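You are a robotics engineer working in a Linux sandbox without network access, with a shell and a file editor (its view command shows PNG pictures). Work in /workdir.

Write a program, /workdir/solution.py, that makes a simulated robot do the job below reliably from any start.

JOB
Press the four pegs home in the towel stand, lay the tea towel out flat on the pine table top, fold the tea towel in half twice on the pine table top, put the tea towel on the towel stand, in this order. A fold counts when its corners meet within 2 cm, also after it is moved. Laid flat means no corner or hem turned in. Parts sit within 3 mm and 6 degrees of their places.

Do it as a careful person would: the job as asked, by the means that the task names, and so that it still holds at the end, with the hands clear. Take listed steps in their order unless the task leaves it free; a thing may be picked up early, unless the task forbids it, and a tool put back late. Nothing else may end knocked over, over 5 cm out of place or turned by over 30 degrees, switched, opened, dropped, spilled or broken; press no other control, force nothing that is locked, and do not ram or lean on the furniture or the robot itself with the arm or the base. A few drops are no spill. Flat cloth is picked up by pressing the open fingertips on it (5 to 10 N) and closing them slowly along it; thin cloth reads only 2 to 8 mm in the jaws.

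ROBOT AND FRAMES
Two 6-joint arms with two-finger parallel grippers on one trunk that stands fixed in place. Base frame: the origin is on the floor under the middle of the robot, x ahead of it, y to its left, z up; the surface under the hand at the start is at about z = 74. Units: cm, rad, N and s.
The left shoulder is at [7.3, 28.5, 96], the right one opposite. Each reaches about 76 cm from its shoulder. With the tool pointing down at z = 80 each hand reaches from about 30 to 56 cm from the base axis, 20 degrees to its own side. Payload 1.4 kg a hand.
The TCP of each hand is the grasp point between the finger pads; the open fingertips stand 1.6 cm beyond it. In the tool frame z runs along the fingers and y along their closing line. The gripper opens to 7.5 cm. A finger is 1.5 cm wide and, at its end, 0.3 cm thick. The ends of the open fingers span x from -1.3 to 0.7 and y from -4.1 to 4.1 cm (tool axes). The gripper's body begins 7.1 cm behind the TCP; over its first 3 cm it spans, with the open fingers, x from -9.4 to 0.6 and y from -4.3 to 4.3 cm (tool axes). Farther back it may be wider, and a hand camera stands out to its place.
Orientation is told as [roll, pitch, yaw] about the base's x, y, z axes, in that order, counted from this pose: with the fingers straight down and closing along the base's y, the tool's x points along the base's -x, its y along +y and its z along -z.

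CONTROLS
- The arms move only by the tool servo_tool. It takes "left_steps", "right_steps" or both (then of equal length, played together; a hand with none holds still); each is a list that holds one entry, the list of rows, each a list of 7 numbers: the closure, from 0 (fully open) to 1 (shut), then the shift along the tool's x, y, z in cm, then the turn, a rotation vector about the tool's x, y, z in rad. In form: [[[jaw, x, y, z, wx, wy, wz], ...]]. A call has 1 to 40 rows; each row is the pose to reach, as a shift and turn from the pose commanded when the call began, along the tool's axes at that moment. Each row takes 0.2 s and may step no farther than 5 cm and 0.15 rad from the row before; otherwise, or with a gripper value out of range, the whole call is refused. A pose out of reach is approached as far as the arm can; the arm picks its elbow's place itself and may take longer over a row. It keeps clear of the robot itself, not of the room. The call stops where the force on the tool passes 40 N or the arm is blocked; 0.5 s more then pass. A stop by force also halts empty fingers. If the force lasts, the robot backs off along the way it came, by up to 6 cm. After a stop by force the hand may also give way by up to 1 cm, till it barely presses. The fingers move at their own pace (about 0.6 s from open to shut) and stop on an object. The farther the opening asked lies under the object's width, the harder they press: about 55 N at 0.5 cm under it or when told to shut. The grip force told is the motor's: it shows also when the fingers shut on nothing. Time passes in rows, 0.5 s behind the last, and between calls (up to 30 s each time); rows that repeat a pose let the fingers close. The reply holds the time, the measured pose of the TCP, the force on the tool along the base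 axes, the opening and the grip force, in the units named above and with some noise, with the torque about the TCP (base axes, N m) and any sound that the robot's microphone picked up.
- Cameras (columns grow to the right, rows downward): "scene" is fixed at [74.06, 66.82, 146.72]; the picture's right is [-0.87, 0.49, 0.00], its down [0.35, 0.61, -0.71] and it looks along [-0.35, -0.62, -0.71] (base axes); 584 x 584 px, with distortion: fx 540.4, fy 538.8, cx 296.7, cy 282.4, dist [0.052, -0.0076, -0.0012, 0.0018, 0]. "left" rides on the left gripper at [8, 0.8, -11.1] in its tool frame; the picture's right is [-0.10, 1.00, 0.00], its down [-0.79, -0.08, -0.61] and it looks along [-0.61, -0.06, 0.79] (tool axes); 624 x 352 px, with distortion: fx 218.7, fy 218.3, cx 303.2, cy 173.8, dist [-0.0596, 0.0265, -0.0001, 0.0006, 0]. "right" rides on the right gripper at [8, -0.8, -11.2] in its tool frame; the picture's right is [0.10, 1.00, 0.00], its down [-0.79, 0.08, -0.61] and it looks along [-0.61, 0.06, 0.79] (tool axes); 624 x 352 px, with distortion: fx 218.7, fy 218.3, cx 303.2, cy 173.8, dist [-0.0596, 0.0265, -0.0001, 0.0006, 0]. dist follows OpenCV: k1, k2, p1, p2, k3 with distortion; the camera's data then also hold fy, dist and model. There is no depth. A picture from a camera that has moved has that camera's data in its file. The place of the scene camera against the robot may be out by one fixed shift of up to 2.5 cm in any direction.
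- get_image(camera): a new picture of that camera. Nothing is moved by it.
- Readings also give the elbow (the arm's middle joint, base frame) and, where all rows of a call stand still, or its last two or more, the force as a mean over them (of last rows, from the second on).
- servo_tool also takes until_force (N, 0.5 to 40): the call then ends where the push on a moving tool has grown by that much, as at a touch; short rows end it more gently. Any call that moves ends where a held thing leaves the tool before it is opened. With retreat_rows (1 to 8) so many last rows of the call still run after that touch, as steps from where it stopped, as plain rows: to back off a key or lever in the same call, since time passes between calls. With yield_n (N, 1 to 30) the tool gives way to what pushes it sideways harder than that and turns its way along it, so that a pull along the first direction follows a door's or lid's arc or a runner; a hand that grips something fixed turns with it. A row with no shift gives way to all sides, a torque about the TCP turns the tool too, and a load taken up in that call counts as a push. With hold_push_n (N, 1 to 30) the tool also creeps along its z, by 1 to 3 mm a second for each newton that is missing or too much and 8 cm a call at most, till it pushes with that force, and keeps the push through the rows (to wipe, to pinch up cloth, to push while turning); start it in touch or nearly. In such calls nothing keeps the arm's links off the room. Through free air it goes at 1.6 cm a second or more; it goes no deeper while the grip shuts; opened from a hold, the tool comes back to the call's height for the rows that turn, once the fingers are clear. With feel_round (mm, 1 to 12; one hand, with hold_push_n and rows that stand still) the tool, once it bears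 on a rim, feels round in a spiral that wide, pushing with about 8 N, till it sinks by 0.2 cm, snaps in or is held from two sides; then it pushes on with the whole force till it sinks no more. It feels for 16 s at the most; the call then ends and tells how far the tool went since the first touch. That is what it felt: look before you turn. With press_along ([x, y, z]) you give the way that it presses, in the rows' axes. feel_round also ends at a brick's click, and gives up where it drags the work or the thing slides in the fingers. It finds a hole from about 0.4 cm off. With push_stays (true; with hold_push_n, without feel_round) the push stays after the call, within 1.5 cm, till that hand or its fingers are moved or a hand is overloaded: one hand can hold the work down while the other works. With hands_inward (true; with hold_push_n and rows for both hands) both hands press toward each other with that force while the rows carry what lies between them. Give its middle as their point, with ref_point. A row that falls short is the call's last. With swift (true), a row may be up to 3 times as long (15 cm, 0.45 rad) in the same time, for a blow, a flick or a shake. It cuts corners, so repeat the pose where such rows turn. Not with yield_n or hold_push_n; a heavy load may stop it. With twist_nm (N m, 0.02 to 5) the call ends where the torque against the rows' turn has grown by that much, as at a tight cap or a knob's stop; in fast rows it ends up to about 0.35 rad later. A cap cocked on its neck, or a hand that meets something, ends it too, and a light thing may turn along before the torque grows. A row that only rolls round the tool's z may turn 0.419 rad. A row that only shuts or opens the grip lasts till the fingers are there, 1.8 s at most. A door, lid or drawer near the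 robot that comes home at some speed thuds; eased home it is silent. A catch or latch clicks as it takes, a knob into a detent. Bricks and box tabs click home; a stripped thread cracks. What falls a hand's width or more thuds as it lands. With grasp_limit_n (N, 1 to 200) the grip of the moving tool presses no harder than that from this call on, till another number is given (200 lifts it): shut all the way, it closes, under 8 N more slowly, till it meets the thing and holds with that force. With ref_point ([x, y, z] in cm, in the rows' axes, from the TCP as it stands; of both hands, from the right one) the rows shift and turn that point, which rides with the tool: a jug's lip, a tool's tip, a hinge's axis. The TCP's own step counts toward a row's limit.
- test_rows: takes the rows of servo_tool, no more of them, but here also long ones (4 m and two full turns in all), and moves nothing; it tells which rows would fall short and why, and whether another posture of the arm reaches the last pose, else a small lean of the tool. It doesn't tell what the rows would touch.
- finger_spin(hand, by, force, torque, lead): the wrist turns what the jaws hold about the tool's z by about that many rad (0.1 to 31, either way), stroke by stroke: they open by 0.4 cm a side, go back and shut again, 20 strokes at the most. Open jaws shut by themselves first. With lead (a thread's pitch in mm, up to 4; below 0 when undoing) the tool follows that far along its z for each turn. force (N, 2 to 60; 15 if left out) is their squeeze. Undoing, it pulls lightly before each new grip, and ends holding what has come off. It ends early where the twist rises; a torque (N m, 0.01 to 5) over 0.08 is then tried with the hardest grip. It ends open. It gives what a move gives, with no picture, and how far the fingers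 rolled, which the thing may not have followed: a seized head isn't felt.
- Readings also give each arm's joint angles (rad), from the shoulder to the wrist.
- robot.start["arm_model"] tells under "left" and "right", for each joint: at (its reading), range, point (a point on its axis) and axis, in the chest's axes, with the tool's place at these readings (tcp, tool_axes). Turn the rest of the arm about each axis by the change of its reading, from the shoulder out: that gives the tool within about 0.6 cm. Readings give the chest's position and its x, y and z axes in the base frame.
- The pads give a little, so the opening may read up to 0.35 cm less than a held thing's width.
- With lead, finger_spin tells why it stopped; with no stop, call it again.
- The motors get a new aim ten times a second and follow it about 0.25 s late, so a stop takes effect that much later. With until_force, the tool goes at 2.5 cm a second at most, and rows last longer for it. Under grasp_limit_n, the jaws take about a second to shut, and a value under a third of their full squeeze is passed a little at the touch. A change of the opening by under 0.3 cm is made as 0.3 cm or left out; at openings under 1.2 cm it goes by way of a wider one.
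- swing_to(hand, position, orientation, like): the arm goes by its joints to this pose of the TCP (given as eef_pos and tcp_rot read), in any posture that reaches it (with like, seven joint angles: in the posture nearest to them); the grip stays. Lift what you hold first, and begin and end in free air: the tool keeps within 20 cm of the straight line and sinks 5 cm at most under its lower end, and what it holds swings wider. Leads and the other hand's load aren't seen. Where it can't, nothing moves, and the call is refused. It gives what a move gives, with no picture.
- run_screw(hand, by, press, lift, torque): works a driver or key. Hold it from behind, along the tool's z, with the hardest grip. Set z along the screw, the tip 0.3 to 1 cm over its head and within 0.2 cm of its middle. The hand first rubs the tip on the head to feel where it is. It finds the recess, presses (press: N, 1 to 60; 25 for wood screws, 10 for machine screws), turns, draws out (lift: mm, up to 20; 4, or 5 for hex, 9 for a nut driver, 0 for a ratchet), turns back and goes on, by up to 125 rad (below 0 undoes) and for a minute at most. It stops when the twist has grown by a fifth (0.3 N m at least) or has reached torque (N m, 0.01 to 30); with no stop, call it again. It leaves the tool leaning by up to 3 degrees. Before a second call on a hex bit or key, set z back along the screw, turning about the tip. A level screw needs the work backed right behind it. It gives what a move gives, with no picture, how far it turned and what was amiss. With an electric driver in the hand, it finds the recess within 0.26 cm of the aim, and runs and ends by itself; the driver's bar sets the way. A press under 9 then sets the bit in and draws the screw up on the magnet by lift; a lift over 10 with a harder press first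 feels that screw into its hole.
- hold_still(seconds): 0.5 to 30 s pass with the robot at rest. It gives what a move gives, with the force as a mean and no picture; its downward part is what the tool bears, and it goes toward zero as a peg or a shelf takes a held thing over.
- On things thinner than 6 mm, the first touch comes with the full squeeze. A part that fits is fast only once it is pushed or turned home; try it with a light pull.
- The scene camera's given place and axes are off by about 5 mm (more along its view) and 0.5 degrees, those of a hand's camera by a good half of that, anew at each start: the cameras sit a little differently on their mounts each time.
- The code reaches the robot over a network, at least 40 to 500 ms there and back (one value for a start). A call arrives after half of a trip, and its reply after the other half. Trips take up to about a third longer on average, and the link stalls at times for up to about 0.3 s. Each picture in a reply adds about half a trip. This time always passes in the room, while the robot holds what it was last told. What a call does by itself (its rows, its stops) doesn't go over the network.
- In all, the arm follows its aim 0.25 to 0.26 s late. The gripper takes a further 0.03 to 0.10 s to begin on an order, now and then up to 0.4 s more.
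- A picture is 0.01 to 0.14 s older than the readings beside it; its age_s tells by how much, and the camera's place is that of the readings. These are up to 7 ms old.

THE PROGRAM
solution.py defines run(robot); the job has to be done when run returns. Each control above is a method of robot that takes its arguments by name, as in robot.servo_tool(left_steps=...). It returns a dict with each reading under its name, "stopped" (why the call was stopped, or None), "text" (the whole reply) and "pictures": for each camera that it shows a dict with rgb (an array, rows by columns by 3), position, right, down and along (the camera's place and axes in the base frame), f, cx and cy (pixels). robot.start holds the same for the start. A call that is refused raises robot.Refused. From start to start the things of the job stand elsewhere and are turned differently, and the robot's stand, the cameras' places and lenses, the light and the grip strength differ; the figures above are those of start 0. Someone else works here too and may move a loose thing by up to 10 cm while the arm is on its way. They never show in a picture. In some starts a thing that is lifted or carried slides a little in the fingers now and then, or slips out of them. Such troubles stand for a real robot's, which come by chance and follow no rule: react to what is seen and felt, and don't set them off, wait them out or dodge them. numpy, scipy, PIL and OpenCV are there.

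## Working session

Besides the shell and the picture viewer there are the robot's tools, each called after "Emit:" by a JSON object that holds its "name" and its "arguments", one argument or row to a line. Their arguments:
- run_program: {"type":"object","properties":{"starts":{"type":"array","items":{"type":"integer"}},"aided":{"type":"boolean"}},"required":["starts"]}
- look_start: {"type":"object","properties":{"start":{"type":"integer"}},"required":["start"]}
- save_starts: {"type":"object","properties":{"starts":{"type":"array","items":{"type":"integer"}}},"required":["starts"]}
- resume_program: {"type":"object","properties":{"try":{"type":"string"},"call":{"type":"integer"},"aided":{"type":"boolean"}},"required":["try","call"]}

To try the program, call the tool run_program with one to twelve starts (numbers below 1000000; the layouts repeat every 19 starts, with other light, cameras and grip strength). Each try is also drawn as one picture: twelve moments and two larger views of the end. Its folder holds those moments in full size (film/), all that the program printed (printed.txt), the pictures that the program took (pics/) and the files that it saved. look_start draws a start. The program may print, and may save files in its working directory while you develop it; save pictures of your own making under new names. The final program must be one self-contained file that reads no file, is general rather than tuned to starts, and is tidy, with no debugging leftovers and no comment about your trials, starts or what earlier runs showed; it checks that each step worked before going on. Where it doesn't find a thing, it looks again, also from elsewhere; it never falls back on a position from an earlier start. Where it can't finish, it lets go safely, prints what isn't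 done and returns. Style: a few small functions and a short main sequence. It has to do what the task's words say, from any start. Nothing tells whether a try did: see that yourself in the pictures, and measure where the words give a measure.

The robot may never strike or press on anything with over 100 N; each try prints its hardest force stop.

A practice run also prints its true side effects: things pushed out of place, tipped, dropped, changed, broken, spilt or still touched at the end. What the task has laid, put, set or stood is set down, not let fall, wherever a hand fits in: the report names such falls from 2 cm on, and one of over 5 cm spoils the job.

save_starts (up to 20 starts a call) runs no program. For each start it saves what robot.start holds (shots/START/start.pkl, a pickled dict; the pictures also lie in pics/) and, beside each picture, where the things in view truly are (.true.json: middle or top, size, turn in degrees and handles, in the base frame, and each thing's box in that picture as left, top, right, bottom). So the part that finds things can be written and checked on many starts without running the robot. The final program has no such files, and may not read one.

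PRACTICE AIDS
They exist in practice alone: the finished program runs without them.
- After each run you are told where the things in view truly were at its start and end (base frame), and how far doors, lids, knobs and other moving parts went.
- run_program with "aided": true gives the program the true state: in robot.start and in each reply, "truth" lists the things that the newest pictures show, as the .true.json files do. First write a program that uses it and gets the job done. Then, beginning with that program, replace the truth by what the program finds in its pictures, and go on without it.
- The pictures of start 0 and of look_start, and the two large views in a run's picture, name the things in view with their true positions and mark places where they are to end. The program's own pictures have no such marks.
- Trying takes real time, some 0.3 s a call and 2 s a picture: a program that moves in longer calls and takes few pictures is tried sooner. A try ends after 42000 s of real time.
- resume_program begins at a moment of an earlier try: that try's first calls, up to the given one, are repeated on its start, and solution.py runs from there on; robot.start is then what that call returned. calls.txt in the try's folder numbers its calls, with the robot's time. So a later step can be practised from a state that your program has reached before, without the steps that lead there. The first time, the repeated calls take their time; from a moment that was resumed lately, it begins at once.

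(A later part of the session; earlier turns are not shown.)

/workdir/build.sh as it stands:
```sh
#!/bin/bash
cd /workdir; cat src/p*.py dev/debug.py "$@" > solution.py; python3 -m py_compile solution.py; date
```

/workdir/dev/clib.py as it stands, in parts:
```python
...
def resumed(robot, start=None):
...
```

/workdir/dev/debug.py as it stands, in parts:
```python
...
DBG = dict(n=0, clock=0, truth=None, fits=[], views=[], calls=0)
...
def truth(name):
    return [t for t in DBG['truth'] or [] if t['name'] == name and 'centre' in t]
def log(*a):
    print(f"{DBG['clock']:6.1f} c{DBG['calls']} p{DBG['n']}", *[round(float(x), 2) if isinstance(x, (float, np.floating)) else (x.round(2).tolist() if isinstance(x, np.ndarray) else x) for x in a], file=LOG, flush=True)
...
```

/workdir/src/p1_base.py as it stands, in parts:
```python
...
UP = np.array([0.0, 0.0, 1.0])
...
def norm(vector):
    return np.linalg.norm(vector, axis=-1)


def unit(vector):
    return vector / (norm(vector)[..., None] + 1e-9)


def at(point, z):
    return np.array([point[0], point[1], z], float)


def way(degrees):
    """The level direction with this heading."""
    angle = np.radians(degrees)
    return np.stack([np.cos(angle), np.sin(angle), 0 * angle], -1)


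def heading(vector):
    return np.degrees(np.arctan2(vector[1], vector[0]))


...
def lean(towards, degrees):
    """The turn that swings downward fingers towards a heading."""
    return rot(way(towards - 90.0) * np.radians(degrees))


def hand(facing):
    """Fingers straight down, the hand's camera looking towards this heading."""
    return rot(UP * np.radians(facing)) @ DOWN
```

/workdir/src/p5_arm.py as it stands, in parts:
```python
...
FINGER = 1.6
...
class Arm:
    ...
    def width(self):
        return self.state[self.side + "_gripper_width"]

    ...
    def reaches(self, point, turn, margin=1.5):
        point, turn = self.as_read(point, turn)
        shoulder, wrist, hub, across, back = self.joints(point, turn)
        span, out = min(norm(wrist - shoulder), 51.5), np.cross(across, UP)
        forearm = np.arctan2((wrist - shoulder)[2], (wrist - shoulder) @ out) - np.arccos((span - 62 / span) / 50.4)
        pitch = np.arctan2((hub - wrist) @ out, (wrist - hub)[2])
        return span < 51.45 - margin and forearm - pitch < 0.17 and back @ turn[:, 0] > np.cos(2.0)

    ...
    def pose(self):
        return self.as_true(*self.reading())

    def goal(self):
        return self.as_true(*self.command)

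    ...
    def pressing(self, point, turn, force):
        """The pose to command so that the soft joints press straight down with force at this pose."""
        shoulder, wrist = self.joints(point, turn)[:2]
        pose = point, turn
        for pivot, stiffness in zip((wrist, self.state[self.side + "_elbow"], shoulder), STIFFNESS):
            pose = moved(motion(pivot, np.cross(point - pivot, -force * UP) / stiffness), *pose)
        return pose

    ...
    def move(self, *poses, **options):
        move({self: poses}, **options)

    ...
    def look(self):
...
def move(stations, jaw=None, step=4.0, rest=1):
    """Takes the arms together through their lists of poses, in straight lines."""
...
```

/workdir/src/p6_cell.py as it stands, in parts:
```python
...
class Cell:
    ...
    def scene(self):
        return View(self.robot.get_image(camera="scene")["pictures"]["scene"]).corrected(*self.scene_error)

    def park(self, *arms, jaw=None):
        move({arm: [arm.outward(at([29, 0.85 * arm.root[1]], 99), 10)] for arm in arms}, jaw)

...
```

```bash
cd /workdir && cat dev/c6.py dev/stack.py dev/top.py dev/near.py dev/sh.py dev/dv.py dev/t18.py; cat shots/0/pics/000_scene.true.json 2>/dev/null | head -60 || ls shots/0
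```

```text
import json
OUT = open('data.jsonl', 'w')
def rec(**k):
    print(json.dumps({a: (np.round(b, 2).tolist() if isinstance(b, (np.ndarray, float)) else b) for a, b in k.items()} | dict(n=DBG['n'])), file=OUT, flush=True)
def tipof(a): p, T = a.pose(); return p + FINGER * T[:, 2]
def sure(stations, *a, **k):
    for _ in range(3):
        try: return move(stations, *a, **k)
        except Trouble as e:
            if 'left the tool' not in str(e): raise
def close(arms, mode):
    robot = arms[0].robot; z = [0] * 6; kw = {}
    n = dict(steps=4, fast=1, slow=1)[mode]
    if mode == 'slow': kw = dict(grasp_limit_n=7)
    r = robot.servo_tool(**{a.side + '_steps': [[[j, *z] for j in np.linspace(a.jaw, 1, n + 1)[1:]] + [[1, *z]]] for a in arms}, **kw)
    if mode == 'slow': r = robot.servo_tool(**{a.side + '_steps': [[[1, *z]] * 2] for a in arms}, grasp_limit_n=200)
    for a in arms: a.state, a.jaw = r, 1.0
def pinch_try(cell, arms, rng, first):
    L, R = cell.left, cell.right; c = corners(); u = unit(at(c[2] + c[3] - c[0] - c[1], 0)); v, th = np.cross(UP, u), heading(u)
    mode = str(rng.choice(['steps', 'slow', 'fast'])); poses, cases = {}, {}
    for a in arms:
        s = 1 if a is L else -1; p = at(c[0 if a is L else 1], 74)
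        case = dict(inset=float(rng.choice([2.4, 3.4, 4.5])), gap=float(rng.choice([1.0, 1.0, -0.6])), bias=float(rng.choice([-2, 2, 6])), force=float(rng.choice([5, 9, 14])), least=int(rng.choice([0, 0, 24])), diag=int(rng.choice([0, 0, 40])), mode=mode)
        if first: case.update(inset=2.8, gap=1.0, diag=0, least=0, bias=3.0)
        if case['gap'] < 0: case['inset'] += 1.0
        op = case['inset'] + case['gap']; inward = th - s * case['diag'] + (10 if first and a is L else 0)
        tip = p + (case['inset'] - op / 2) * way(inward) - (0 if case['diag'] else 1.2 * s * v)
        for t in range(case['least'], 44, 2):
            turn = lean(inward, case['bias']) @ lean(inward - 90, t) @ hand(inward - 90); poses[a] = tip - FINGER * turn[:, 2], turn
            if a.reaches(poses[a][0] + 4 * UP, turn, 1.0): break
        else:
            return pinch_try(cell, arms, rng, first)
        cases[a] = dict(case, tilt=t, op=op, first=int(first), arm=a.side, z0=c[0 if a is L else 1][2] - 74)
    for a in arms: a.jaw = 1 - cases[a]['op'] / 7.5
    move({a: [(at(a.goal()[0], max(a.goal()[0][2], 82)), a.goal()[1]), (p + 5 * UP, T), (p + 2 * UP, T)] for a, (p, T) in poses.items()})
    move({a: [(p + 0.5 * UP, T), a.pressing(p - 0.3 * UP, T, cases[a]['force'])] for a, (p, T) in poses.items()}, step=1.5)
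    for a in arms: a.look(); cases[a].update(pic=DBG['n'], land=a.pose()[0] - poses[a][0], roll=float(np.degrees(a.pose()[1][2, 1])))
    close(arms, mode); w = {a: a.width() for a in arms}
    sure({a: [(p + 4.5 * UP, T)] for a, (p, T) in poses.items()}, step=2)
    for a in arms:
        a.look(); rec(kind='pinch', **cases[a], w0=w[a], w=a.width(), hand=np.array([u, v, UP]) @ (corners()[0 if a is L else 1] - tipof(a)))
def experiment(robot):
    cell = Cell(robot); L, R = cell.left, cell.right
    calibrate(cell); rng = np.random.default_rng(int(cell.stand[1] * 1000))
    th = 12; o = np.array([46.0, -21, 74]); u, v = way(th), way(th + 90)
    def both(d, h, f=0, half=15.8):
        k = min(h / 20, 1)
        return {L: creach(L, o + d * u + half * v + h * UP, th, 12 + 23 * k, f), R: creach(R, o + d * u - half * v + h * UP, th, 0, f)}
    def go(*ps, **k): move({a: [p[a] for p in ps] for a in (L, R)}, **k)
    move({L: [ppose(L, np.array([40, -8, 88.]), -70)], R: [ppose(R, np.array([46, -38, 90.]), -80)]}, 0.5)
    for cycle in range(CYCLES):
        cell.scene(); todo = [L, R]
        for attempt in range(6):
            pinch_try(cell, todo, rng, cycle == 0); todo = [a for a in (L, R) if a.width() < 0.06]
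            if not todo: break
        else: return
        try:
            go(both(3, 20, 20, 14), both(0, 44, 58), both(-8, 45, 58), step=2.5, rest=6)
            h5 = float(rng.choice([33, 36, 39]))
            rows = [both(*p) for p in [(4, 44, 68), (17, 43, 80), (30, 41, 90), (30, 41, 90), (30, h5, 85), (28, h5 - 9, 72), (25, 22, 62)]]
            play({a: [r[a] for r in rows] for a in (L, R)}, swift=True)
            cell.scene(); far = (corners()[[3, 2]] - o) @ u
            fl, hr, back, jaw = float(rng.choice([10, 25, 40])), float(rng.choice([1.2, 1.8])), float(rng.choice([1.5, 3.0])), float(rng.choice([0.8, 0.6]))
            go(both(14, 19, 45), both(7, 12, 35), both(2.5, 6, fl), both(0, hr, fl), step=3)
        except Trouble as e:
            rec(kind='trouble', text=str(e), w=[L.width(), R.width()]); return
        tips = np.array([tipof(L), tipof(R)]); w = [L.width(), R.width()]
        move({a: [a.goal()] for a in (L, R)}, jaw)
        move({a: [(a.goal()[0] - back * u + 0.3 * UP, a.goal()[1]), (a.goal()[0] + 7 * UP - back * u, a.goal()[1])] for a in (L, R)}, step=2)
        L.look(); R.look(); cell.scene(); c = corners(); T = truth('tea towel')[0]
        rec(kind='lay', h5=h5, far=far, fl=fl, hr=hr, back=back, jaw=jaw, w=w, open=T['lies_open'], top=T['top_z'], length=norm(c[[3, 2]] - c[:2]), tipz=tips[:, 2] - 74, cz=c[:, 2] - 74, flop=(c[:2] - tips) @ u, width=norm(c[[0, 3]] - c[[1, 2]]))
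CYCLES = 9
import cv2,numpy as np,sys,subprocess,shlex
ims=[]
for a in sys.argv[1:]:
    a=shlex.split(a); s='sh'
    if a[0] in ('top','near'): s=a.pop(0)
    if subprocess.run(['python3',f'/workdir/dev/{s}.py']+a,stderr=subprocess.DEVNULL).returncode==0: ims.append(cv2.imread('/workdir/view/a.png'))
ims=ims or [np.zeros((20,20,3),np.uint8)]
W=max(i.shape[1] for i in ims); cv2.imwrite('/workdir/view/a.png',np.vstack([np.pad(i,((0,0),(0,W-i.shape[1]),(0,0))) for i in ims]))
# top.py RUN n,n [size] [x0,x1,y0,y1] : top-down maps with true corners
exec(open('/workdir/dev/dv.py').read())
r=sys.argv[1]; ns=[]
for p in sys.argv[2].split(','): a=list(map(int,p.split('-'))); ns+=range(a[0],a[-1]+1)
size=int(sys.argv[3]) if len(sys.argv)>3 else 250
box=list(map(float,sys.argv[4].split(','))) if len(sys.argv)>4 else [32,92,-46,14]
T=[]
for n in [n for n in ns if glob.glob(f"{rundir(r)}/v{n:03d}_*")]:
    v=saved(r,n); k=size/(box[3]-box[2]); xs=box[1]-np.arange(int((box[1]-box[0])*k))/k; ys=box[3]-np.arange(size)/k
    g=np.stack(np.meshgrid(xs,ys,indexing='ij'),-1); z=box[4] if len(box)>4 else 74.15; g=np.dstack([g,np.full(g.shape[:2],z)])
    uv=v.project(g).astype(np.float32); o=cv2.remap(v.rgb.astype(np.uint8),uv[...,0],uv[...,1],cv2.INTER_CUBIC)
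    for t in v.truth or []:
        if t['name']=='tea towel':
            for c in t['own_corners']: cv2.circle(o,(int((box[3]-c[1])*k*16),int((box[1]-c[0])*k*16)),24,(0,255,0) if c[2]<78 else (0,90,255),-1,cv2.LINE_AA,4)
    cv2.putText(o,v.name[:5],(3,13),0,0.45,(0,90,255),1); T.append(o)
show(T,min(len(T),1400//size))
# near.py size run:n:corner ... : zoom on a true corner
exec(open('/workdir/dev/dv.py').read())
size=int(sys.argv[1]); T=[]; half=4.0
for a in sys.argv[2:]:
    if ':' not in a: half=float(a); continue
    r,n,k=a.split(':'); v=saved(r,int(n)); C=np.array([t for t in v.truth if t['name']=='tea towel'][0]['own_corners']); c=C[int(k)]
    T.append(tile2(v,[v.project(C)],r[9:]+' '+v.name[:5],size,(*v.project(c),half*v.focal[0]/((c-v.eye)@v.axes[2]))))
show(T,min(len(T),1400//size))
# sh.py RUN n,n,a-b [size] [fit|hand|full|table] [cols]
exec(open('/workdir/dev/dv.py').read())
r=sys.argv[1]; ns=[]
for p in sys.argv[2].split(','): a=list(map(int,p.split('-'))); ns+=range(a[0],a[-1]+1)
size=int(sys.argv[3]) if len(sys.argv)>3 else 200; mode=sys.argv[4] if len(sys.argv)>4 else 'fit'
try: F=pickle.load(open(rundir(r)+'/fits.pk','rb'))
except Exception: F=[]
T=[]
for n in [n for n in ns if glob.glob(f"{rundir(r)}/v{n:03d}_*")]:
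    v=saved(r,n); f=[x for x in F if x[0]==n]; lab=v.name[:5]+' '+' '.join('%.2f'%x[2] for x in f[-2:]); uv=[x[1] for x in f[-4:]]
    if mode in ('hand','table','tip','full') and v.truth: uv=uv+[v.project(np.array(t['own_corners'])) for t in v.truth if t['name']=='tea towel']
    if mode=='tip' and 'scene' not in v.name:
        p,Rr=v.pose; uv=uv+[v.project(p+np.array([[x,y*v.width/2,1.6] for x in (-1.3,0.7) for y in (-1,1)])@Rr.T)]
    if 'scene' in v.name:
        P=v.project(np.array([[x,y,z] for x in (32,82) for y in ((-44,8) if mode!='full' else (-44,55)) for z in (74,84)],float)); P=np.clip(P,0,584); box=(*((P.min(0)+P.max(0))/2),(P.max(0)-P.min(0)).max()/2)
    else: box=(303,176,312) if mode=='full' else (303,150,150) if mode=='table' else (310,120,45) if mode=='tip' else (310,130,80)
    T.append(tile2(v,uv[-1:] if mode=='fit' else uv,lab,size,None if mode=='fit' and f else box))
show(T,int(sys.argv[5]) if len(sys.argv)>5 else min(len(T),1200//size))
import sys,glob,pickle,time
for f in sorted(glob.glob('/workdir/src/p*.py')): exec(compile(open(f).read(),f,'exec'))
np.set_printoptions(precision=2,suppress=True,linewidth=200)
def tile(view,outs,label='',size=200,pad=25):
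    uv=np.concatenate([view.project(o) for o in outs]); c=(uv.min(0)+uv.max(0))/2; r=max((uv.max(0)-uv.min(0)).max()/2+pad,20); k=size/(2*r)
    M=np.array([[k,0,size/2-k*c[0]],[0,k,size/2-k*c[1]]]); im=cv2.warpAffine(view.rgb.astype(np.uint8),M,(size,size),flags=cv2.INTER_CUBIC)
    for p in uv: cv2.circle(im,tuple(np.round((M@np.r_[p,1])*16).astype(int).tolist()),12,(0,255,0),-1,cv2.LINE_AA,4)
    cv2.putText(im,label,(3,13),0,0.42,(0,90,255),1,cv2.LINE_AA); return im
def show(T,n=6,name='a'):
    T=list(T)
    while len(T)%n: T.append(T[0]*0)
    cv2.imwrite(f'/workdir/view/{name}.png',np.vstack([np.hstack(T[i:i+n]) for i in range(0,len(T),n)])[...,::-1])
import json
def shot(s):
    d=pickle.load(open(f'/workdir/shots/{s}/start.pkl','rb')); t=json.load(open(f'/workdir/shots/{s}/pics/000_scene.true.json'))['things']; return d,t
LAST={}
def note(v,o,m,x): LAST.update(v=v,o=o,m=m,x=x)
def rundir(r): return sorted(glob.glob('/workdir/runs/'+r+'*'))[-1] if '_' not in r else '/workdir/runs/'+r
def saved(r,n):
    f=glob.glob(f'{rundir(r)}/v{n:03d}_*.pkl')[0]; v=View.__new__(View); v.__dict__.update(pickle.load(open(f,'rb'))); v.rgb=v.rgb.astype(np.float32); v.name=f.split('/')[-1][1:-4]; return v
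def tile2(v,uvs,label,size,box=None,pad=20):
    uv=np.concatenate(uvs) if uvs else np.zeros((0,2))
    if box is None: c=(uv.min(0)+uv.max(0))/2; r=max((uv.max(0)-uv.min(0)).max()/2+pad,20)
    else: c=np.array(box[:2]); r=box[2]
    k=size/(2*r); M=np.array([[k,0,size/2-k*c[0]],[0,k,size/2-k*c[1]]]); im=cv2.warpAffine(v.rgb.astype(np.uint8),M,(size,size),flags=cv2.INTER_CUBIC)
    for p in uv: cv2.circle(im,tuple(np.round((M@np.r_[p,1])*16).astype(int).tolist()),10,(0,255,0),-1,cv2.LINE_AA,4)
    cv2.putText(im,label,(3,13),0,0.42,(0,90,255),1,cv2.LINE_AA); return im
exec(open('/workdir/dev/dv.py').read()); exec(open('/workdir/dev/clib.py').read())
class Rb: start=pickle.load(open('/workdir/shots/0/start.pkl','rb'))
L,R=Arm(Rb,'left'),Arm(Rb,'right')
if __name__=='__main__':
  for th in (5,10,15):
    o=np.array([46.,-21,74]); u,v=way(th),way(th+90)
    for arm,s,sides in ((L,1,(20,35)),(R,-1,(0,15))):
        for side in sides:
            out=[]
            for h in (44,40,30,20,10):
                best=max(((d,-f) for d in range(0,40) for f in range(0,96,6) if arm.reaches(*cpose(arm,o+d*u+s*15.7*v+h*UP,th,side,f),1.0)),default=None); out.append((h,best))
            lo=[min((d for d in range(-30,5) if arm.reaches(*cpose(arm,o+d*u+s*15.7*v+43*UP,th,side,f),1.0)),default=None) for f in (40,50,60,70)]
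            print(th,arm.side,side,out,lo)
{"time_s": 0.0, "things": [{"name": "towel stand", "centre": [47.8, 27.0, 74.8], "size": [28.0, 28.0, 1.7], "yaw": -93.0, "tilt": 0, "foot_top_z": [74.0, 75.7], "box": [207, 295, 456, 510]}, {"name": "pine peg", "centre": [35.9, -19.9, 77.4], "size": [1.8, 1.8, 6.0], "yaw": -88.0, "tilt": 0, "foot_top_z": [74.4, 80.4], "box": [252, 181, 262, 208]}, {"name": "pine peg", "centre": [36.2, -25.0, 77.4], "size": [1.8, 1.8, 6.0], "yaw": -88.0, "tilt": 0, "foot_top_z": [74.4, 80.4], "box": [240, 169, 250, 196]}, {"name": "pine peg", "centre": [36.4, -30.2, 77.4], "size": [1.8, 1.8, 6.0], "yaw": -88.0, "tilt": 0, "foot_top_z": [74.4, 80.4], "box": [229, 157, 239, 184]}, {"name": "pine peg", "centre": [36.6, -35.4, 77.4], "size": [1.8, 1.8, 6.0], "yaw": -88.0, "tilt": 0, "foot_top_z": [74.4, 80.4], "box": [219, 147, 229, 173]}, {"name": "tea towel", "centre": [58.4, -30.1, 75.2], "corners": [[71.2, -42.8, 74.1], [70.9, -19.5, 74.1], [44.1, -16.2, 74.1], [46.0, -40.5, 74.1]], "top_z": 78.5, "own_corners": [[44.1, -16.2, 74.1], [46.0, -40.5, 74.1], [71.2, -42.8, 74.1], [70.9, -19.5, 74.1]], "lies_open": 0.48, "box": [66, 172, 230, 263]}, {"name": "pine table top", "top": [69.5, 40.0, 74.0], "size": [168.0, 79.0], "yaw": -90.0}, {"name": "towel stand", "top": [47.8, 27.0, 75.7], "size": [27.0, 27.0], "yaw": -93.0}, {"name": "peg tray", "centre": [36.3, -27.6, 74.6], "size": [22.0, 9.0, 1.2], "yaw": -88.0, "tilt": 0, "foot_top_z": [74.0, 75.2], "box": [204, 158, 280, 220]}]}
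```

View /workdir/start0/pics/000_scene.png

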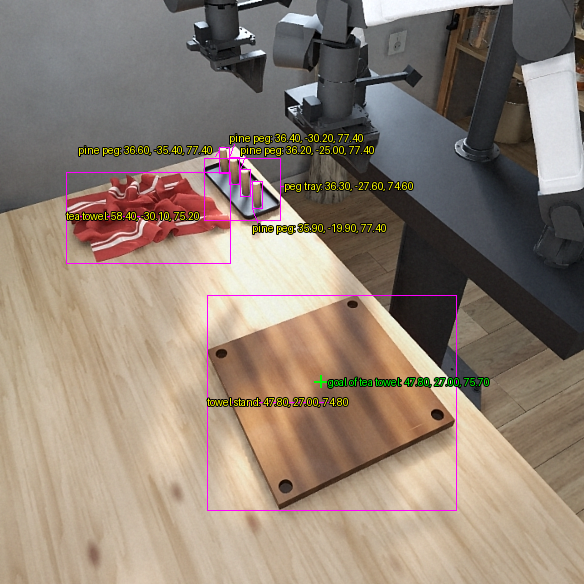

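```bash
cd /workdir && cat > dev/klib.py <<'EOF'


# ---- fold experiments
def tipof(a): p, T = a.pose(); return p + FINGER * T[:, 2]
def sure(stations, *a, **k):
    for _ in range(3):
        try: return move(stations, *a, **k)
        except Trouble as e:
            if 'left the tool' not in str(e): raise
def reach(arm, tip, turn, margin=1.0, towards=None):
    out = heading(tip - arm.root) if towards is None else towards
    for t in sorted(range(-30, 80, 2), key=abs):
        T = lean(out, t) @ turn
        if arm.reaches(tip - FINGER * T[:, 2], T, margin): return tip - FINGER * T[:, 2], T
    log('no reach', arm.side, tip); return tip - FINGER * turn[:, 2], turn
def pinch_pose(arm, edge, inward, facing, inset=2.8, gap=1.0, bias=3):
    """edge: point on the hem; inward: closing heading"""
    tip = at(edge, 74) + (inset - gap) / 2 * way(inward); arm.opening = inset + gap
    for t in sorted(range(-20, 46, 2), key=abs):
        T = lean(inward, bias) @ lean(facing, t) @ hand(facing); p = tip - FINGER * T[:, 2] - 0.3 * T[:, 0] * 0
        if arm.reaches(p + 3 * UP, T, 1.0) and arm.reaches(p, T, 1.0): log('pinch pose', arm.side, tip, 'tilt', t); return p, T
    log('no pinch reach', arm.side, tip, facing); return p, T
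def do_pinch(poses, force=8, looks=False, lift=3):
    arms = list(poses); robot = arms[0].robot
    for a in arms: a.jaw = 1 - a.opening / 7.5
    move({a: [(p + 5 * UP, T), (p + 2.5 * UP, T)] for a, (p, T) in poses.items()})
    move({a: [(p + 0.5 * UP, T), a.pressing(p - 0.3 * UP, T, force)] for a, (p, T) in poses.items()}, step=1.5)
    if looks:
        for a in arms: a.look()
    land = [(a.pose()[0] - poses[a][0]).round(1) for a in arms]
    r = robot.servo_tool(**{a.side + '_steps': [[[j, 0, 0, 0, 0, 0, 0] for j in [*np.linspace(a.jaw, 1, 5)[1:], 1]]] for a in arms})
    for a in arms: a.state, a.jaw = r, 1.0
    w = [a.width() for a in arms]
    sure({a: [(p + lift * UP, T)] for a, (p, T) in poses.items()}, step=2)
    log('pinched', w, [a.width() for a in arms], 'land', *land)
def state(cell, name, *hands):
    cell.scene(); n = DBG['n']; T = truth('tea towel')
    for arm in hands: arm.look(); T = T or truth('tea towel')
    c = np.array(T[0]['own_corners'])
    log(name, f'v{n}', (c - [0, 0, 74]).round(1), 'open', T[0]['lies_open'], 'top', round(T[0]['top_z'] - 74, 1), 'AD BC AB CD', np.array([norm(c[i] - c[j]) for i, j in ((0, 3), (1, 2), (0, 1), (2, 3))]).round(1), 'tips', *[(tipof(a) - [0, 0, 74]).round(1) for a in (cell.left, cell.right)], [cell.left.width(), cell.right.width()])
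    return c
def towel_frame(c):
    u = unit(at(c[2] + c[3] - c[0] - c[1], 0)); return u, np.cross(UP, u), heading(u)
EOF
cat > dev/k1.py <<'EOF'
def experiment(robot):
    cell = resumed(robot, 0); L, R = cell.left, cell.right
    c = state(cell, 'flat'); u, v, th = towel_frame(c)
    R.move((at(R.goal()[0], 88), R.goal()[1]), (np.array([44, -36, 90.]), hand(10)), (np.array([46, -37, 86.]), hand(th - 90)), jaw=0.5)
    do_pinch({L: pinch_pose(L, c[0] - 1.4 * v, th, th - 90), R: pinch_pose(R, c[1] + 1.4 * v, th, th - 90)})
    half = norm(tipof(L) - tipof(R)) / 2; log('half', half)
    def both(o, th, d, h, f=0):
        o = at(o, 74); T = lean(th, f) @ hand(th - 90)
        return {L: reach(L, o + d * way(th) + half * way(th + 90) + h * UP, T), R: reach(R, o + d * way(th) - half * way(th + 90) + h * UP, T)}
    def go(*ps, **k): sure({a: [p[a] for p in ps] for a in (L, R)}, **k)
    o0, N, t1 = (c[0] + c[1]) / 2, np.array([47, -19.]), 30
    go(both(o0, th, 4, 20, 20), both(N, t1, 0, 43, 55), step=2.5, rest=5)
    state(cell, 'hang')
    go(both(N, t1, -2, 41, 55), both(N, t1, 2, 38, 55), both(N, t1, 8, 34, 55), both(N, t1, 16, 26, 50), both(N, t1, 23, 18, 45), step=2)
    c = state(cell, 'laid half')
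    go(both(N, t1, 16, 18, 35), both(N, t1, 8, 13, 20), step=2)
    c = state(cell, 'back', L, R)
    w = unit(at(c[3] - c[2], 0)); t2 = heading(w) - 90; M = (c[2] + c[3]) / 2
    go(both(M, t2, 3, 7, 10), both(M, t2, 1.2, 3, 0), step=1.5)
    state(cell, 'above', L, R)
    go(both(M, t2, 1.2, 1.5, 0), step=1.5)
    move({a: [a.goal()] for a in (L, R)}, 0.6)
    move({a: [(a.goal()[0] + 8 * UP, a.goal()[1])] for a in (L, R)}, step=2)
    state(cell, 'folded', L, R)
    cell.park(L, R); state(cell, 'parked')
EOF
./build.sh dev/clib.py dev/klib.py dev/k1.py
```

```text
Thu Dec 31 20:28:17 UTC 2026
```

Emit:
{"name": "resume_program", "arguments": {
  "try": "023_start0",
  "call": 199,
  "aided": true
}}

```text
start 0: the program ran to its end; ended at 325 s after 27 calls; force stops 0; side effects: none; picture: runs/029_start0/film.png
truly, at the start (base frame, cm): towel stand middle [47.8, 27.0, 74.8], turned -93.0 degrees; pine peg middle [35.9, -19.9, 77.4], turned -88.0 degrees; pine peg middle [36.2, -25.0, 77.4], turned -88.0 degrees; pine peg middle [36.4, -30.2, 77.4], turned -88.0 degrees; pine peg middle [36.6, -35.4, 77.4], turned -88.0 degrees; tea towel middle [58.4, -30.1, 75.2], its own corners [[44.1, -16.2, 74.1], [46.0, -40.5, 74.1], [71.2, -42.8, 74.1], [70.9, -19.5, 74.1]], 48% lying open; pine table top top [69.5, 40.0, 74.0], turned -90.0 degrees; towel stand top [47.8, 27.0, 75.7], turned -93.0 degrees; peg tray middle [36.3, -27.6, 74.6], turned -88.0 degrees
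truly, at the end (base frame, cm): towel stand middle [47.9, 27.0, 74.8], turned -94.0 degrees; pine peg middle [59.3, 14.1, 77.5], turned -38.0 degrees; pine peg middle [34.9, 15.6, 77.5], turned -42.0 degrees; pine peg middle [60.8, 38.5, 77.5], turned 0.0 degrees; pine peg middle [36.4, 40.0, 77.5], turned 28.0 degrees; tea towel middle [57.0, -16.8, 74.3], its own corners [[44.5, -5.4, 74.4], [61.7, -32.4, 76.5], [59.7, -34.6, 74.1], [41.4, -6.1, 74.1]], 47% lying open; pine table top top [69.5, 40.0, 74.0], turned -90.0 degrees; towel stand top [47.9, 27.0, 75.7], turned -94.0 degrees; peg tray middle [36.3, -27.7, 74.6], turned -88.0 degrees
real s 97
```

```bash
cd /workdir && cat runs/029_start0/log.txt; python3 dev/stack.py "029 2,3,4,7,13 260 table" "029 5,6,8,9,11,12 216 table"
```

```text
   0.0 c2 p1 flat v1 [[41.3, -5.8, 0.6], [48.1, -38.2, 0.1], [87.1, -31.5, 0.1], [80.4, 1.6, 0.1]] open 1.0 top 1.0 AD BC AB CD [39.8, 39.6, 33.1, 33.8] tips [41.2, -5.3, 7.1] [48.1, -36.8, 7.6] [1.83, 1.88]
 285.6 c3 p1 pinch pose left [42.43, -7.02, 74.0] tilt 10
 285.6 c3 p1 pinch pose right [48.74, -36.66, 74.0] tilt 0
 297.6 c7 p1 pinched [0.24, 0.2] [0.24, 0.2] land [-0.2, 0.1, 0.4] [-0.5, -0.5, -0.1]
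 297.6 c7 p1 half 15.3
 302.8 c9 p2 hang v2 [[38.1, -5.7, 42.6], [54.5, -32.3, 43.3], [56.1, -35.8, 6.8], [39.2, -6.5, 5.9]] open 0.12 top 44.2 AD BC AB CD [36.7, 36.7, 31.3, 33.8] tips [39.0, -5.8, 43.3] [54.6, -32.1, 43.3] [0.2, 0.2]
 308.3 c11 p3 laid half v3 [[58.3, 5.9, 18.9], [74.4, -21.5, 18.0], [59.5, -34.8, 0.1], [41.4, -6.1, 0.1]] open 0.6 top 18.9 AD BC AB CD [28.0, 26.8, 31.8, 33.9] tips [59.1, 5.6, 19.0] [74.5, -21.0, 18.2] [0.2, 0.2]
 311.3 c15 p6 back v4 [[45.8, -1.0, 13.5], [61.8, -28.4, 13.7], [59.7, -34.6, 0.1], [41.4, -6.1, 0.1]] open 0.47 top 14.9 AD BC AB CD [15.0, 15.1, 31.7, 33.9] tips [46.6, -1.6, 13.6] [61.8, -28.3, 13.8] [0.2, 0.2]
 314.8 c19 p9 above v7 [[42.9, -6.1, 4.0], [60.0, -33.2, 3.5], [59.7, -34.6, 0.1], [41.4, -6.1, 0.1]] open 0.47 top 4.7 AD BC AB CD [4.2, 3.7, 32.0, 33.9] tips [43.4, -7.0, 3.9] [60.1, -33.0, 3.8] [0.2, 0.2]
 320.4 c25 p12 folded v10 [[44.5, -5.4, 0.4], [61.7, -32.4, 2.5], [59.7, -34.6, 0.1], [41.4, -6.1, 0.1]] open 0.47 top 2.5 AD BC AB CD [3.2, 3.8, 32.1, 33.9] tips [43.2, -6.7, 9.5] [59.9, -32.8, 9.8] [3.0, 3.0]
 324.2 c27 p13 parked v13 [[44.5, -5.4, 0.4], [61.7, -32.4, 2.5], [59.7, -34.6, 0.1], [41.4, -6.1, 0.1]] open 0.47 top 2.5 AD BC AB CD [3.2, 3.8, 32.1, 33.9] tips [29.2, 25.2, 23.7] [29.5, -25.3, 23.6] [3.0, 3.0]
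```

View /workdir/view/a.png

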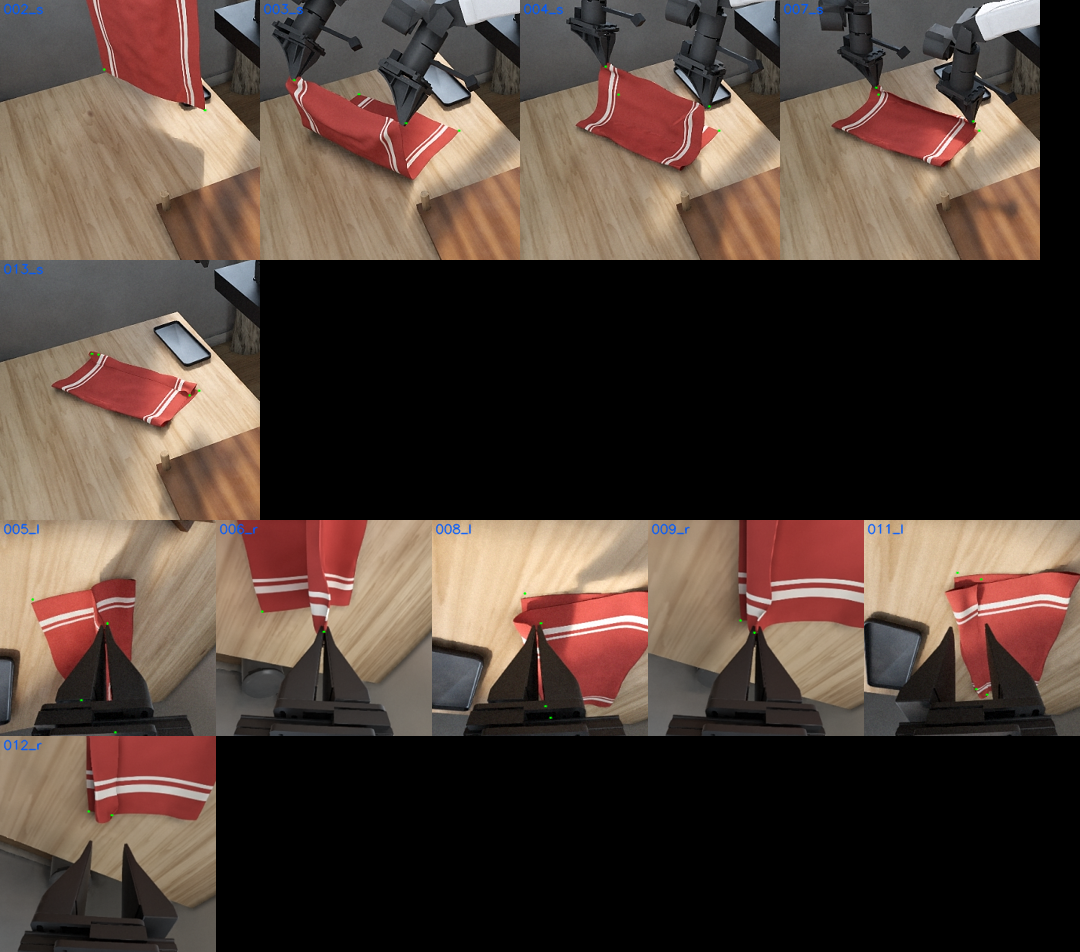

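```bash
cd /workdir && python3 dev/stack.py "near 300 6 029_start0:8:0 029_start0:11:0 029_start0:9:1 029_start0:12:1" "near 300 7 029_start0:7:0 029_start0:13:0 029_start0:7:1 029_start0:13:1"
```

```text
(no output)
```

View /workdir/view/a.png

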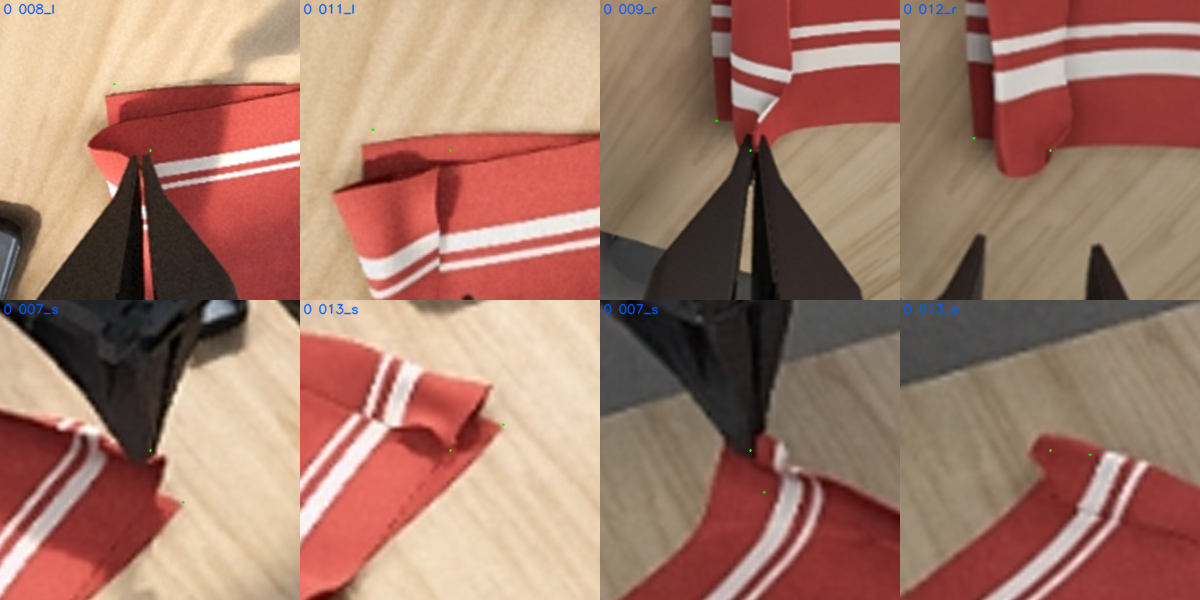

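```bash
cd /workdir
cat > dev/k2.py <<'EOF'
def experiment(robot):
    cell = resumed(robot, 0); L, R = cell.left, cell.right
    c = state(cell, 'flat'); u, v, th = towel_frame(c)
    R.move((at(R.goal()[0], 88), R.goal()[1]), (np.array([44, -36, 90.]), hand(10)), jaw=0.5)
    L.move((at(L.goal()[0], 88), L.goal()[1]), (np.array([46, 0, 90.]), lean(-20, 30) @ hand(-20)), jaw=0.5)
    mL, mR = c[3] - 20 * u, c[2] - 20 * u
    fL, fR = -18, th - 6
    do_pinch({L: pinch_pose(L, mL, fL - 90, fL), R: pinch_pose(R, mR, fR + 90, fR)}, looks=True)
    state(cell, 'pinched', L, R)
    half = norm(tipof(L) - tipof(R)) / 2; log('half', half)
    def both(o, t, d, h, f=0):
        o = at(o, 74)
        return {L: reach(L, o + d * way(t) + half * way(t + 90) + h * UP, lean(t, f) @ hand(t + fL - th)), R: reach(R, o + d * way(t) - half * way(t + 90) + h * UP, lean(t, f) @ hand(t + fR - th))}
    def go(*ps, **k): sure({a: [p[a] for p in ps] for a in (L, R)}, **k)
    o0, N, t1 = (mL + mR) / 2, np.array([47, -14.]), -6
    go(both(o0, th, 0, 12, 30), both(o0, th, 0, 24, 30), step=2.5, rest=3)
    state(cell, 'hang')
    go(both(N, t1, 21, 23, 30), step=2.5, rest=3)
    state(cell, 'hang')
    go(both(N, t1, 18, 19, 30), both(N, t1, 12, 15, 20), step=2)
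    state(cell, 'laying')
    go(both(N, t1, 5, 8, 10), both(N, t1, 0, 2, 0), step=2)
    state(cell, 'laid', L, R)
    move({a: [a.goal()] for a in (L, R)}, 0.6)
    move({a: [(a.goal()[0] + 8 * UP, a.goal()[1])] for a in (L, R)}, step=2)
    state(cell, 'folded', L, R)
    cell.park(L, R); state(cell, 'parked')
EOF
./build.sh dev/clib.py dev/klib.py dev/k2.py
```

```text
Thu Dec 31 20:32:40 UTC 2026
```

Emit:
{"name": "resume_program", "arguments": {
  "try": "023_start0",
  "call": 199,
  "aided": true
}}

```text
start 0: the program ran to its end; ended at 321 s after 30 calls; force stops 0; side effects: none; picture: runs/030_start0/film.png
truly, at the start (base frame, cm): towel stand middle [47.8, 27.0, 74.8], turned -93.0 degrees; pine peg middle [35.9, -19.9, 77.4], turned -88.0 degrees; pine peg middle [36.2, -25.0, 77.4], turned -88.0 degrees; pine peg middle [36.4, -30.2, 77.4], turned -88.0 degrees; pine peg middle [36.6, -35.4, 77.4], turned -88.0 degrees; tea towel middle [58.4, -30.1, 75.2], its own corners [[44.1, -16.2, 74.1], [46.0, -40.5, 74.1], [71.2, -42.8, 74.1], [70.9, -19.5, 74.1]], 48% lying open; pine table top top [69.5, 40.0, 74.0], turned -90.0 degrees; towel stand top [47.8, 27.0, 75.7], turned -93.0 degrees; peg tray middle [36.3, -27.6, 74.6], turned -88.0 degrees
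truly, at the end (base frame, cm): towel stand middle [47.9, 27.0, 74.8], turned -94.0 degrees; pine peg middle [59.3, 14.1, 77.5], turned -38.0 degrees; pine peg middle [34.9, 15.6, 77.5], turned -42.0 degrees; pine peg middle [60.8, 38.5, 77.5], turned 0.0 degrees; pine peg middle [36.4, 40.0, 77.5], turned 28.0 degrees; tea towel middle [53.6, -16.0, 74.3], its own corners [[62.4, 0.0, 74.1], [53.4, -31.8, 75.3], [63.2, -34.7, 74.1], [68.7, -1.1, 74.1]], 60% lying open; pine table top top [69.5, 40.0, 74.0], turned -90.0 degrees; towel stand top [47.9, 27.0, 75.7], turned -94.0 degrees; peg tray middle [36.3, -27.7, 74.6], turned -88.0 degrees
real s 73
```

```bash
cd /workdir && cat runs/030_start0/log.txt; python3 dev/stack.py "030 4,7,8,9,10,16 216 table" "030 2,3,5,6,14,15 216 table"
```

```text
   0.0 c2 p1 flat v1 [[41.3, -5.8, 0.6], [48.1, -38.2, 0.1], [87.1, -31.5, 0.1], [80.4, 1.6, 0.1]] open 1.0 top 1.0 AD BC AB CD [39.8, 39.6, 33.1, 33.8] tips [41.2, -5.3, 7.1] [48.1, -36.8, 7.6] [1.83, 1.88]
 285.9 c4 p1 pinch pose left [60.44, -2.81, 74.0] tilt 38
 285.9 c4 p1 pinch pose right [67.35, -34.16, 74.0] tilt 34
 300.5 c10 p3 pinched [0.17, 0.22] [0.17, 0.22] land [-0.3, 0.2, 0.6] [-0.2, -0.5, 0.4]
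 300.5 c13 p6 pinched v4 [[42.3, -5.6, 0.5], [49.9, -38.3, 0.1], [85.7, -32.7, 0.1], [80.0, 0.8, 0.1]] open 0.96 top 3.0 AD BC AB CD [38.2, 36.2, 33.6, 34.0] tips [60.4, -3.5, 3.2] [67.2, -33.7, 2.5] [0.17, 0.22]
 300.5 c13 p6 half 15.46
 304.6 c15 p7 hang v7 [[59.2, -2.5, 5.4], [64.4, -35.4, 8.3], [70.5, -34.4, 5.0], [64.5, -1.3, 5.3]] open 0.22 top 24.1 AD BC AB CD [5.4, 7.0, 33.4, 33.6] tips [61.3, -3.6, 24.2] [66.7, -33.6, 23.7] [0.15, 0.22]
 307.0 c17 p8 hang v8 [[67.5, -0.2, 4.7], [63.3, -33.1, 8.4], [69.2, -33.8, 4.6], [72.6, -0.3, 4.5]] open 0.2 top 23.8 AD BC AB CD [5.1, 7.1, 33.4, 33.7] tips [69.0, -1.3, 23.6] [66.3, -31.6, 23.5] [0.15, 0.22]
 309.7 c19 p9 laying v9 [[64.0, 0.1, 0.2], [57.4, -31.8, 1.4], [66.0, -33.4, 0.1], [69.3, 0.4, 0.1]] open 0.33 top 15.9 AD BC AB CD [5.3, 8.8, 32.6, 34.0] tips [60.6, -0.2, 15.8] [57.5, -30.6, 15.0] [0.17, 0.22]
 312.7 c23 p12 laid v10 [[62.5, 0.1, 0.1], [53.4, -31.8, 1.3], [63.3, -34.6, 0.1], [68.8, -1.0, 0.1]] open 0.58 top 4.4 AD BC AB CD [6.4, 10.4, 33.2, 34.0] tips [49.0, 0.9, 2.8] [45.7, -29.3, 2.6] [0.17, 0.22]
 316.9 c28 p15 folded v13 [[62.4, 0.0, 0.1], [53.4, -31.8, 1.3], [63.2, -34.7, 0.1], [68.7, -1.1, 0.1]] open 0.6 top 1.8 AD BC AB CD [6.4, 10.3, 33.1, 34.0] tips [48.2, 1.4, 10.0] [45.4, -29.4, 9.8] [2.97, 3.02]
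 320.6 c30 p16 parked v16 [[62.4, 0.0, 0.1], [53.4, -31.8, 1.3], [63.2, -34.7, 0.1], [68.7, -1.1, 0.1]] open 0.6 top 1.8 AD BC AB CD [6.4, 10.3, 33.1, 34.0] tips [28.7, 25.4, 23.1] [29.5, -25.5, 23.6] [2.97, 3.02]
```

View /workdir/view/a.png

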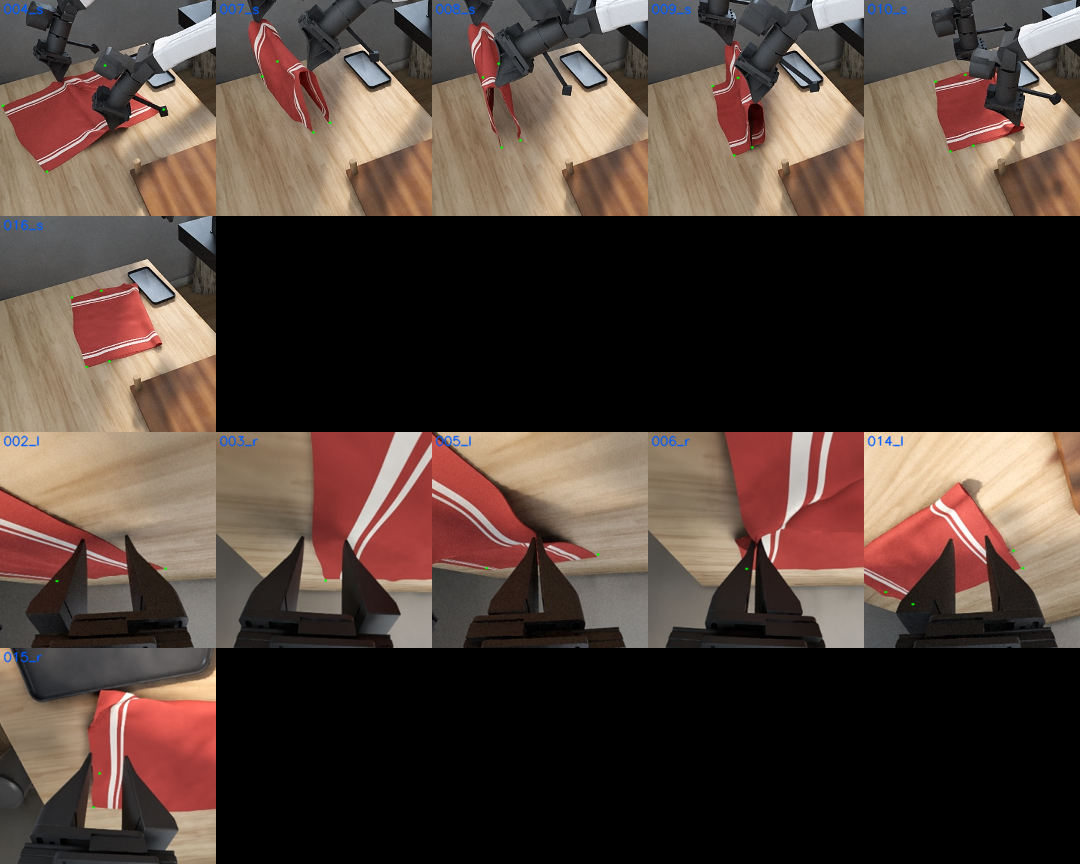

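```bash
cd /workdir
python3 - <<'EOF'
import json,glob,numpy as np
for f in sorted(glob.glob('runs/028_*/data.jsonl')):
    R=[json.loads(l) for l in open(f)]; cyc=0; out=[]
    for r in R:
        if r['kind']=='lay':
            if cyc<2: out.append(f"| lay fl{r['fl']:.0f} len{r['length']} cz{r['cz'][:2]} flop{r['flop']}\n     ")
            cyc+=1
        if r['kind']=='pinch' and r['w']>0.06 and cyc<2: out.append(f"{r['arm'][0]} in{r['inset']} g{r['gap']} d{r['diag']} t{r['tilt']} w{r['w']} {np.round(r['hand'],1).tolist()}")
    print(f[9:16],*out)
EOF
```

```text
start1/ r in2.8 g1.0 d0 t0 w0.16 [0.2, -1.1, 0.2]
start15 r in2.8 g1.0 d0 t0 w0.17 [0.0, -1.0, 0.3]
start3/ l in2.8 g1.0 d0 t36 w0.16 [0.0, -0.6, -0.7] r in2.8 g1.0 d0 t0 w0.23 [-0.1, -0.1, 1.4] | lay fl25 len[39.17, 39.44] cz[0.1, 0.3] flop[-1.8, -2.17]
      l in2.4 g1.0 d0 t24 w0.19 [0.1, 0.9, -0.5] r in4.5 g1.0 d0 t0 w0.24 [-0.8, -0.1, -1.1] | lay fl10 len[39.57, 35.63] cz[0.1, 0.1] flop[-2.11, -1.04]
     
start5/ r in2.8 g1.0 d0 t0 w0.21 [0.0, -0.7, 0.1] l in2.8 g1.0 d0 t30 w0.15 [-0.4, 0.7, 0.4] | lay fl40 len[39.78, 38.69] cz[1.1, 0.1] flop[-1.2, -1.99]
      l in2.4 g1.0 d0 t10 w0.15 [0.0, 1.5, 0.2] r in4.4 g-0.6 d0 t24 w0.25 [-0.7, -1.8, -1.6] | lay fl25 len[39.59, 34.23] cz[0.8, 0.4] flop[-1.5, 0.33]
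     
start6/ l in2.8 g1.0 d0 t32 w0.15 [-0.2, 0.4, -0.4] r in2.8 g1.0 d0 t0 w0.24 [0.1, -0.3, -0.1] | lay fl40 len[39.56, 38.53] cz[1.1, 0.1] flop[-0.72, -1.85]
      l in5.5 g-0.6 d40 t24 w0.26 [-0.8, 0.3, -0.8] r in2.4 g1.0 d0 t24 w0.19 [-0.0, -1.3, -0.2] | lay fl40 len[38.75, 37.8] cz[0.4, 0.1] flop[-4.02, -1.07]
     
start7/ l in2.8 g1.0 d0 t36 w0.13 [0.0, 0.7, 0.3] r in2.8 g1.0 d0 t0 w0.2 [0.1, -1.0, 0.3] | lay fl40 len[32.76, 33.54] cz[0.6, 0.1] flop[-3.37, -1.43]
      l in4.5 g1.0 d0 t10 w0.2 [0.2, 1.8, 2.2] r in4.5 g1.0 d40 t0 w0.29 [-0.7, 0.7, 1.4] | lay fl25 len[27.22, 31.61] cz[1.2, 0.1] flop[-2.0, -4.9]
     
```

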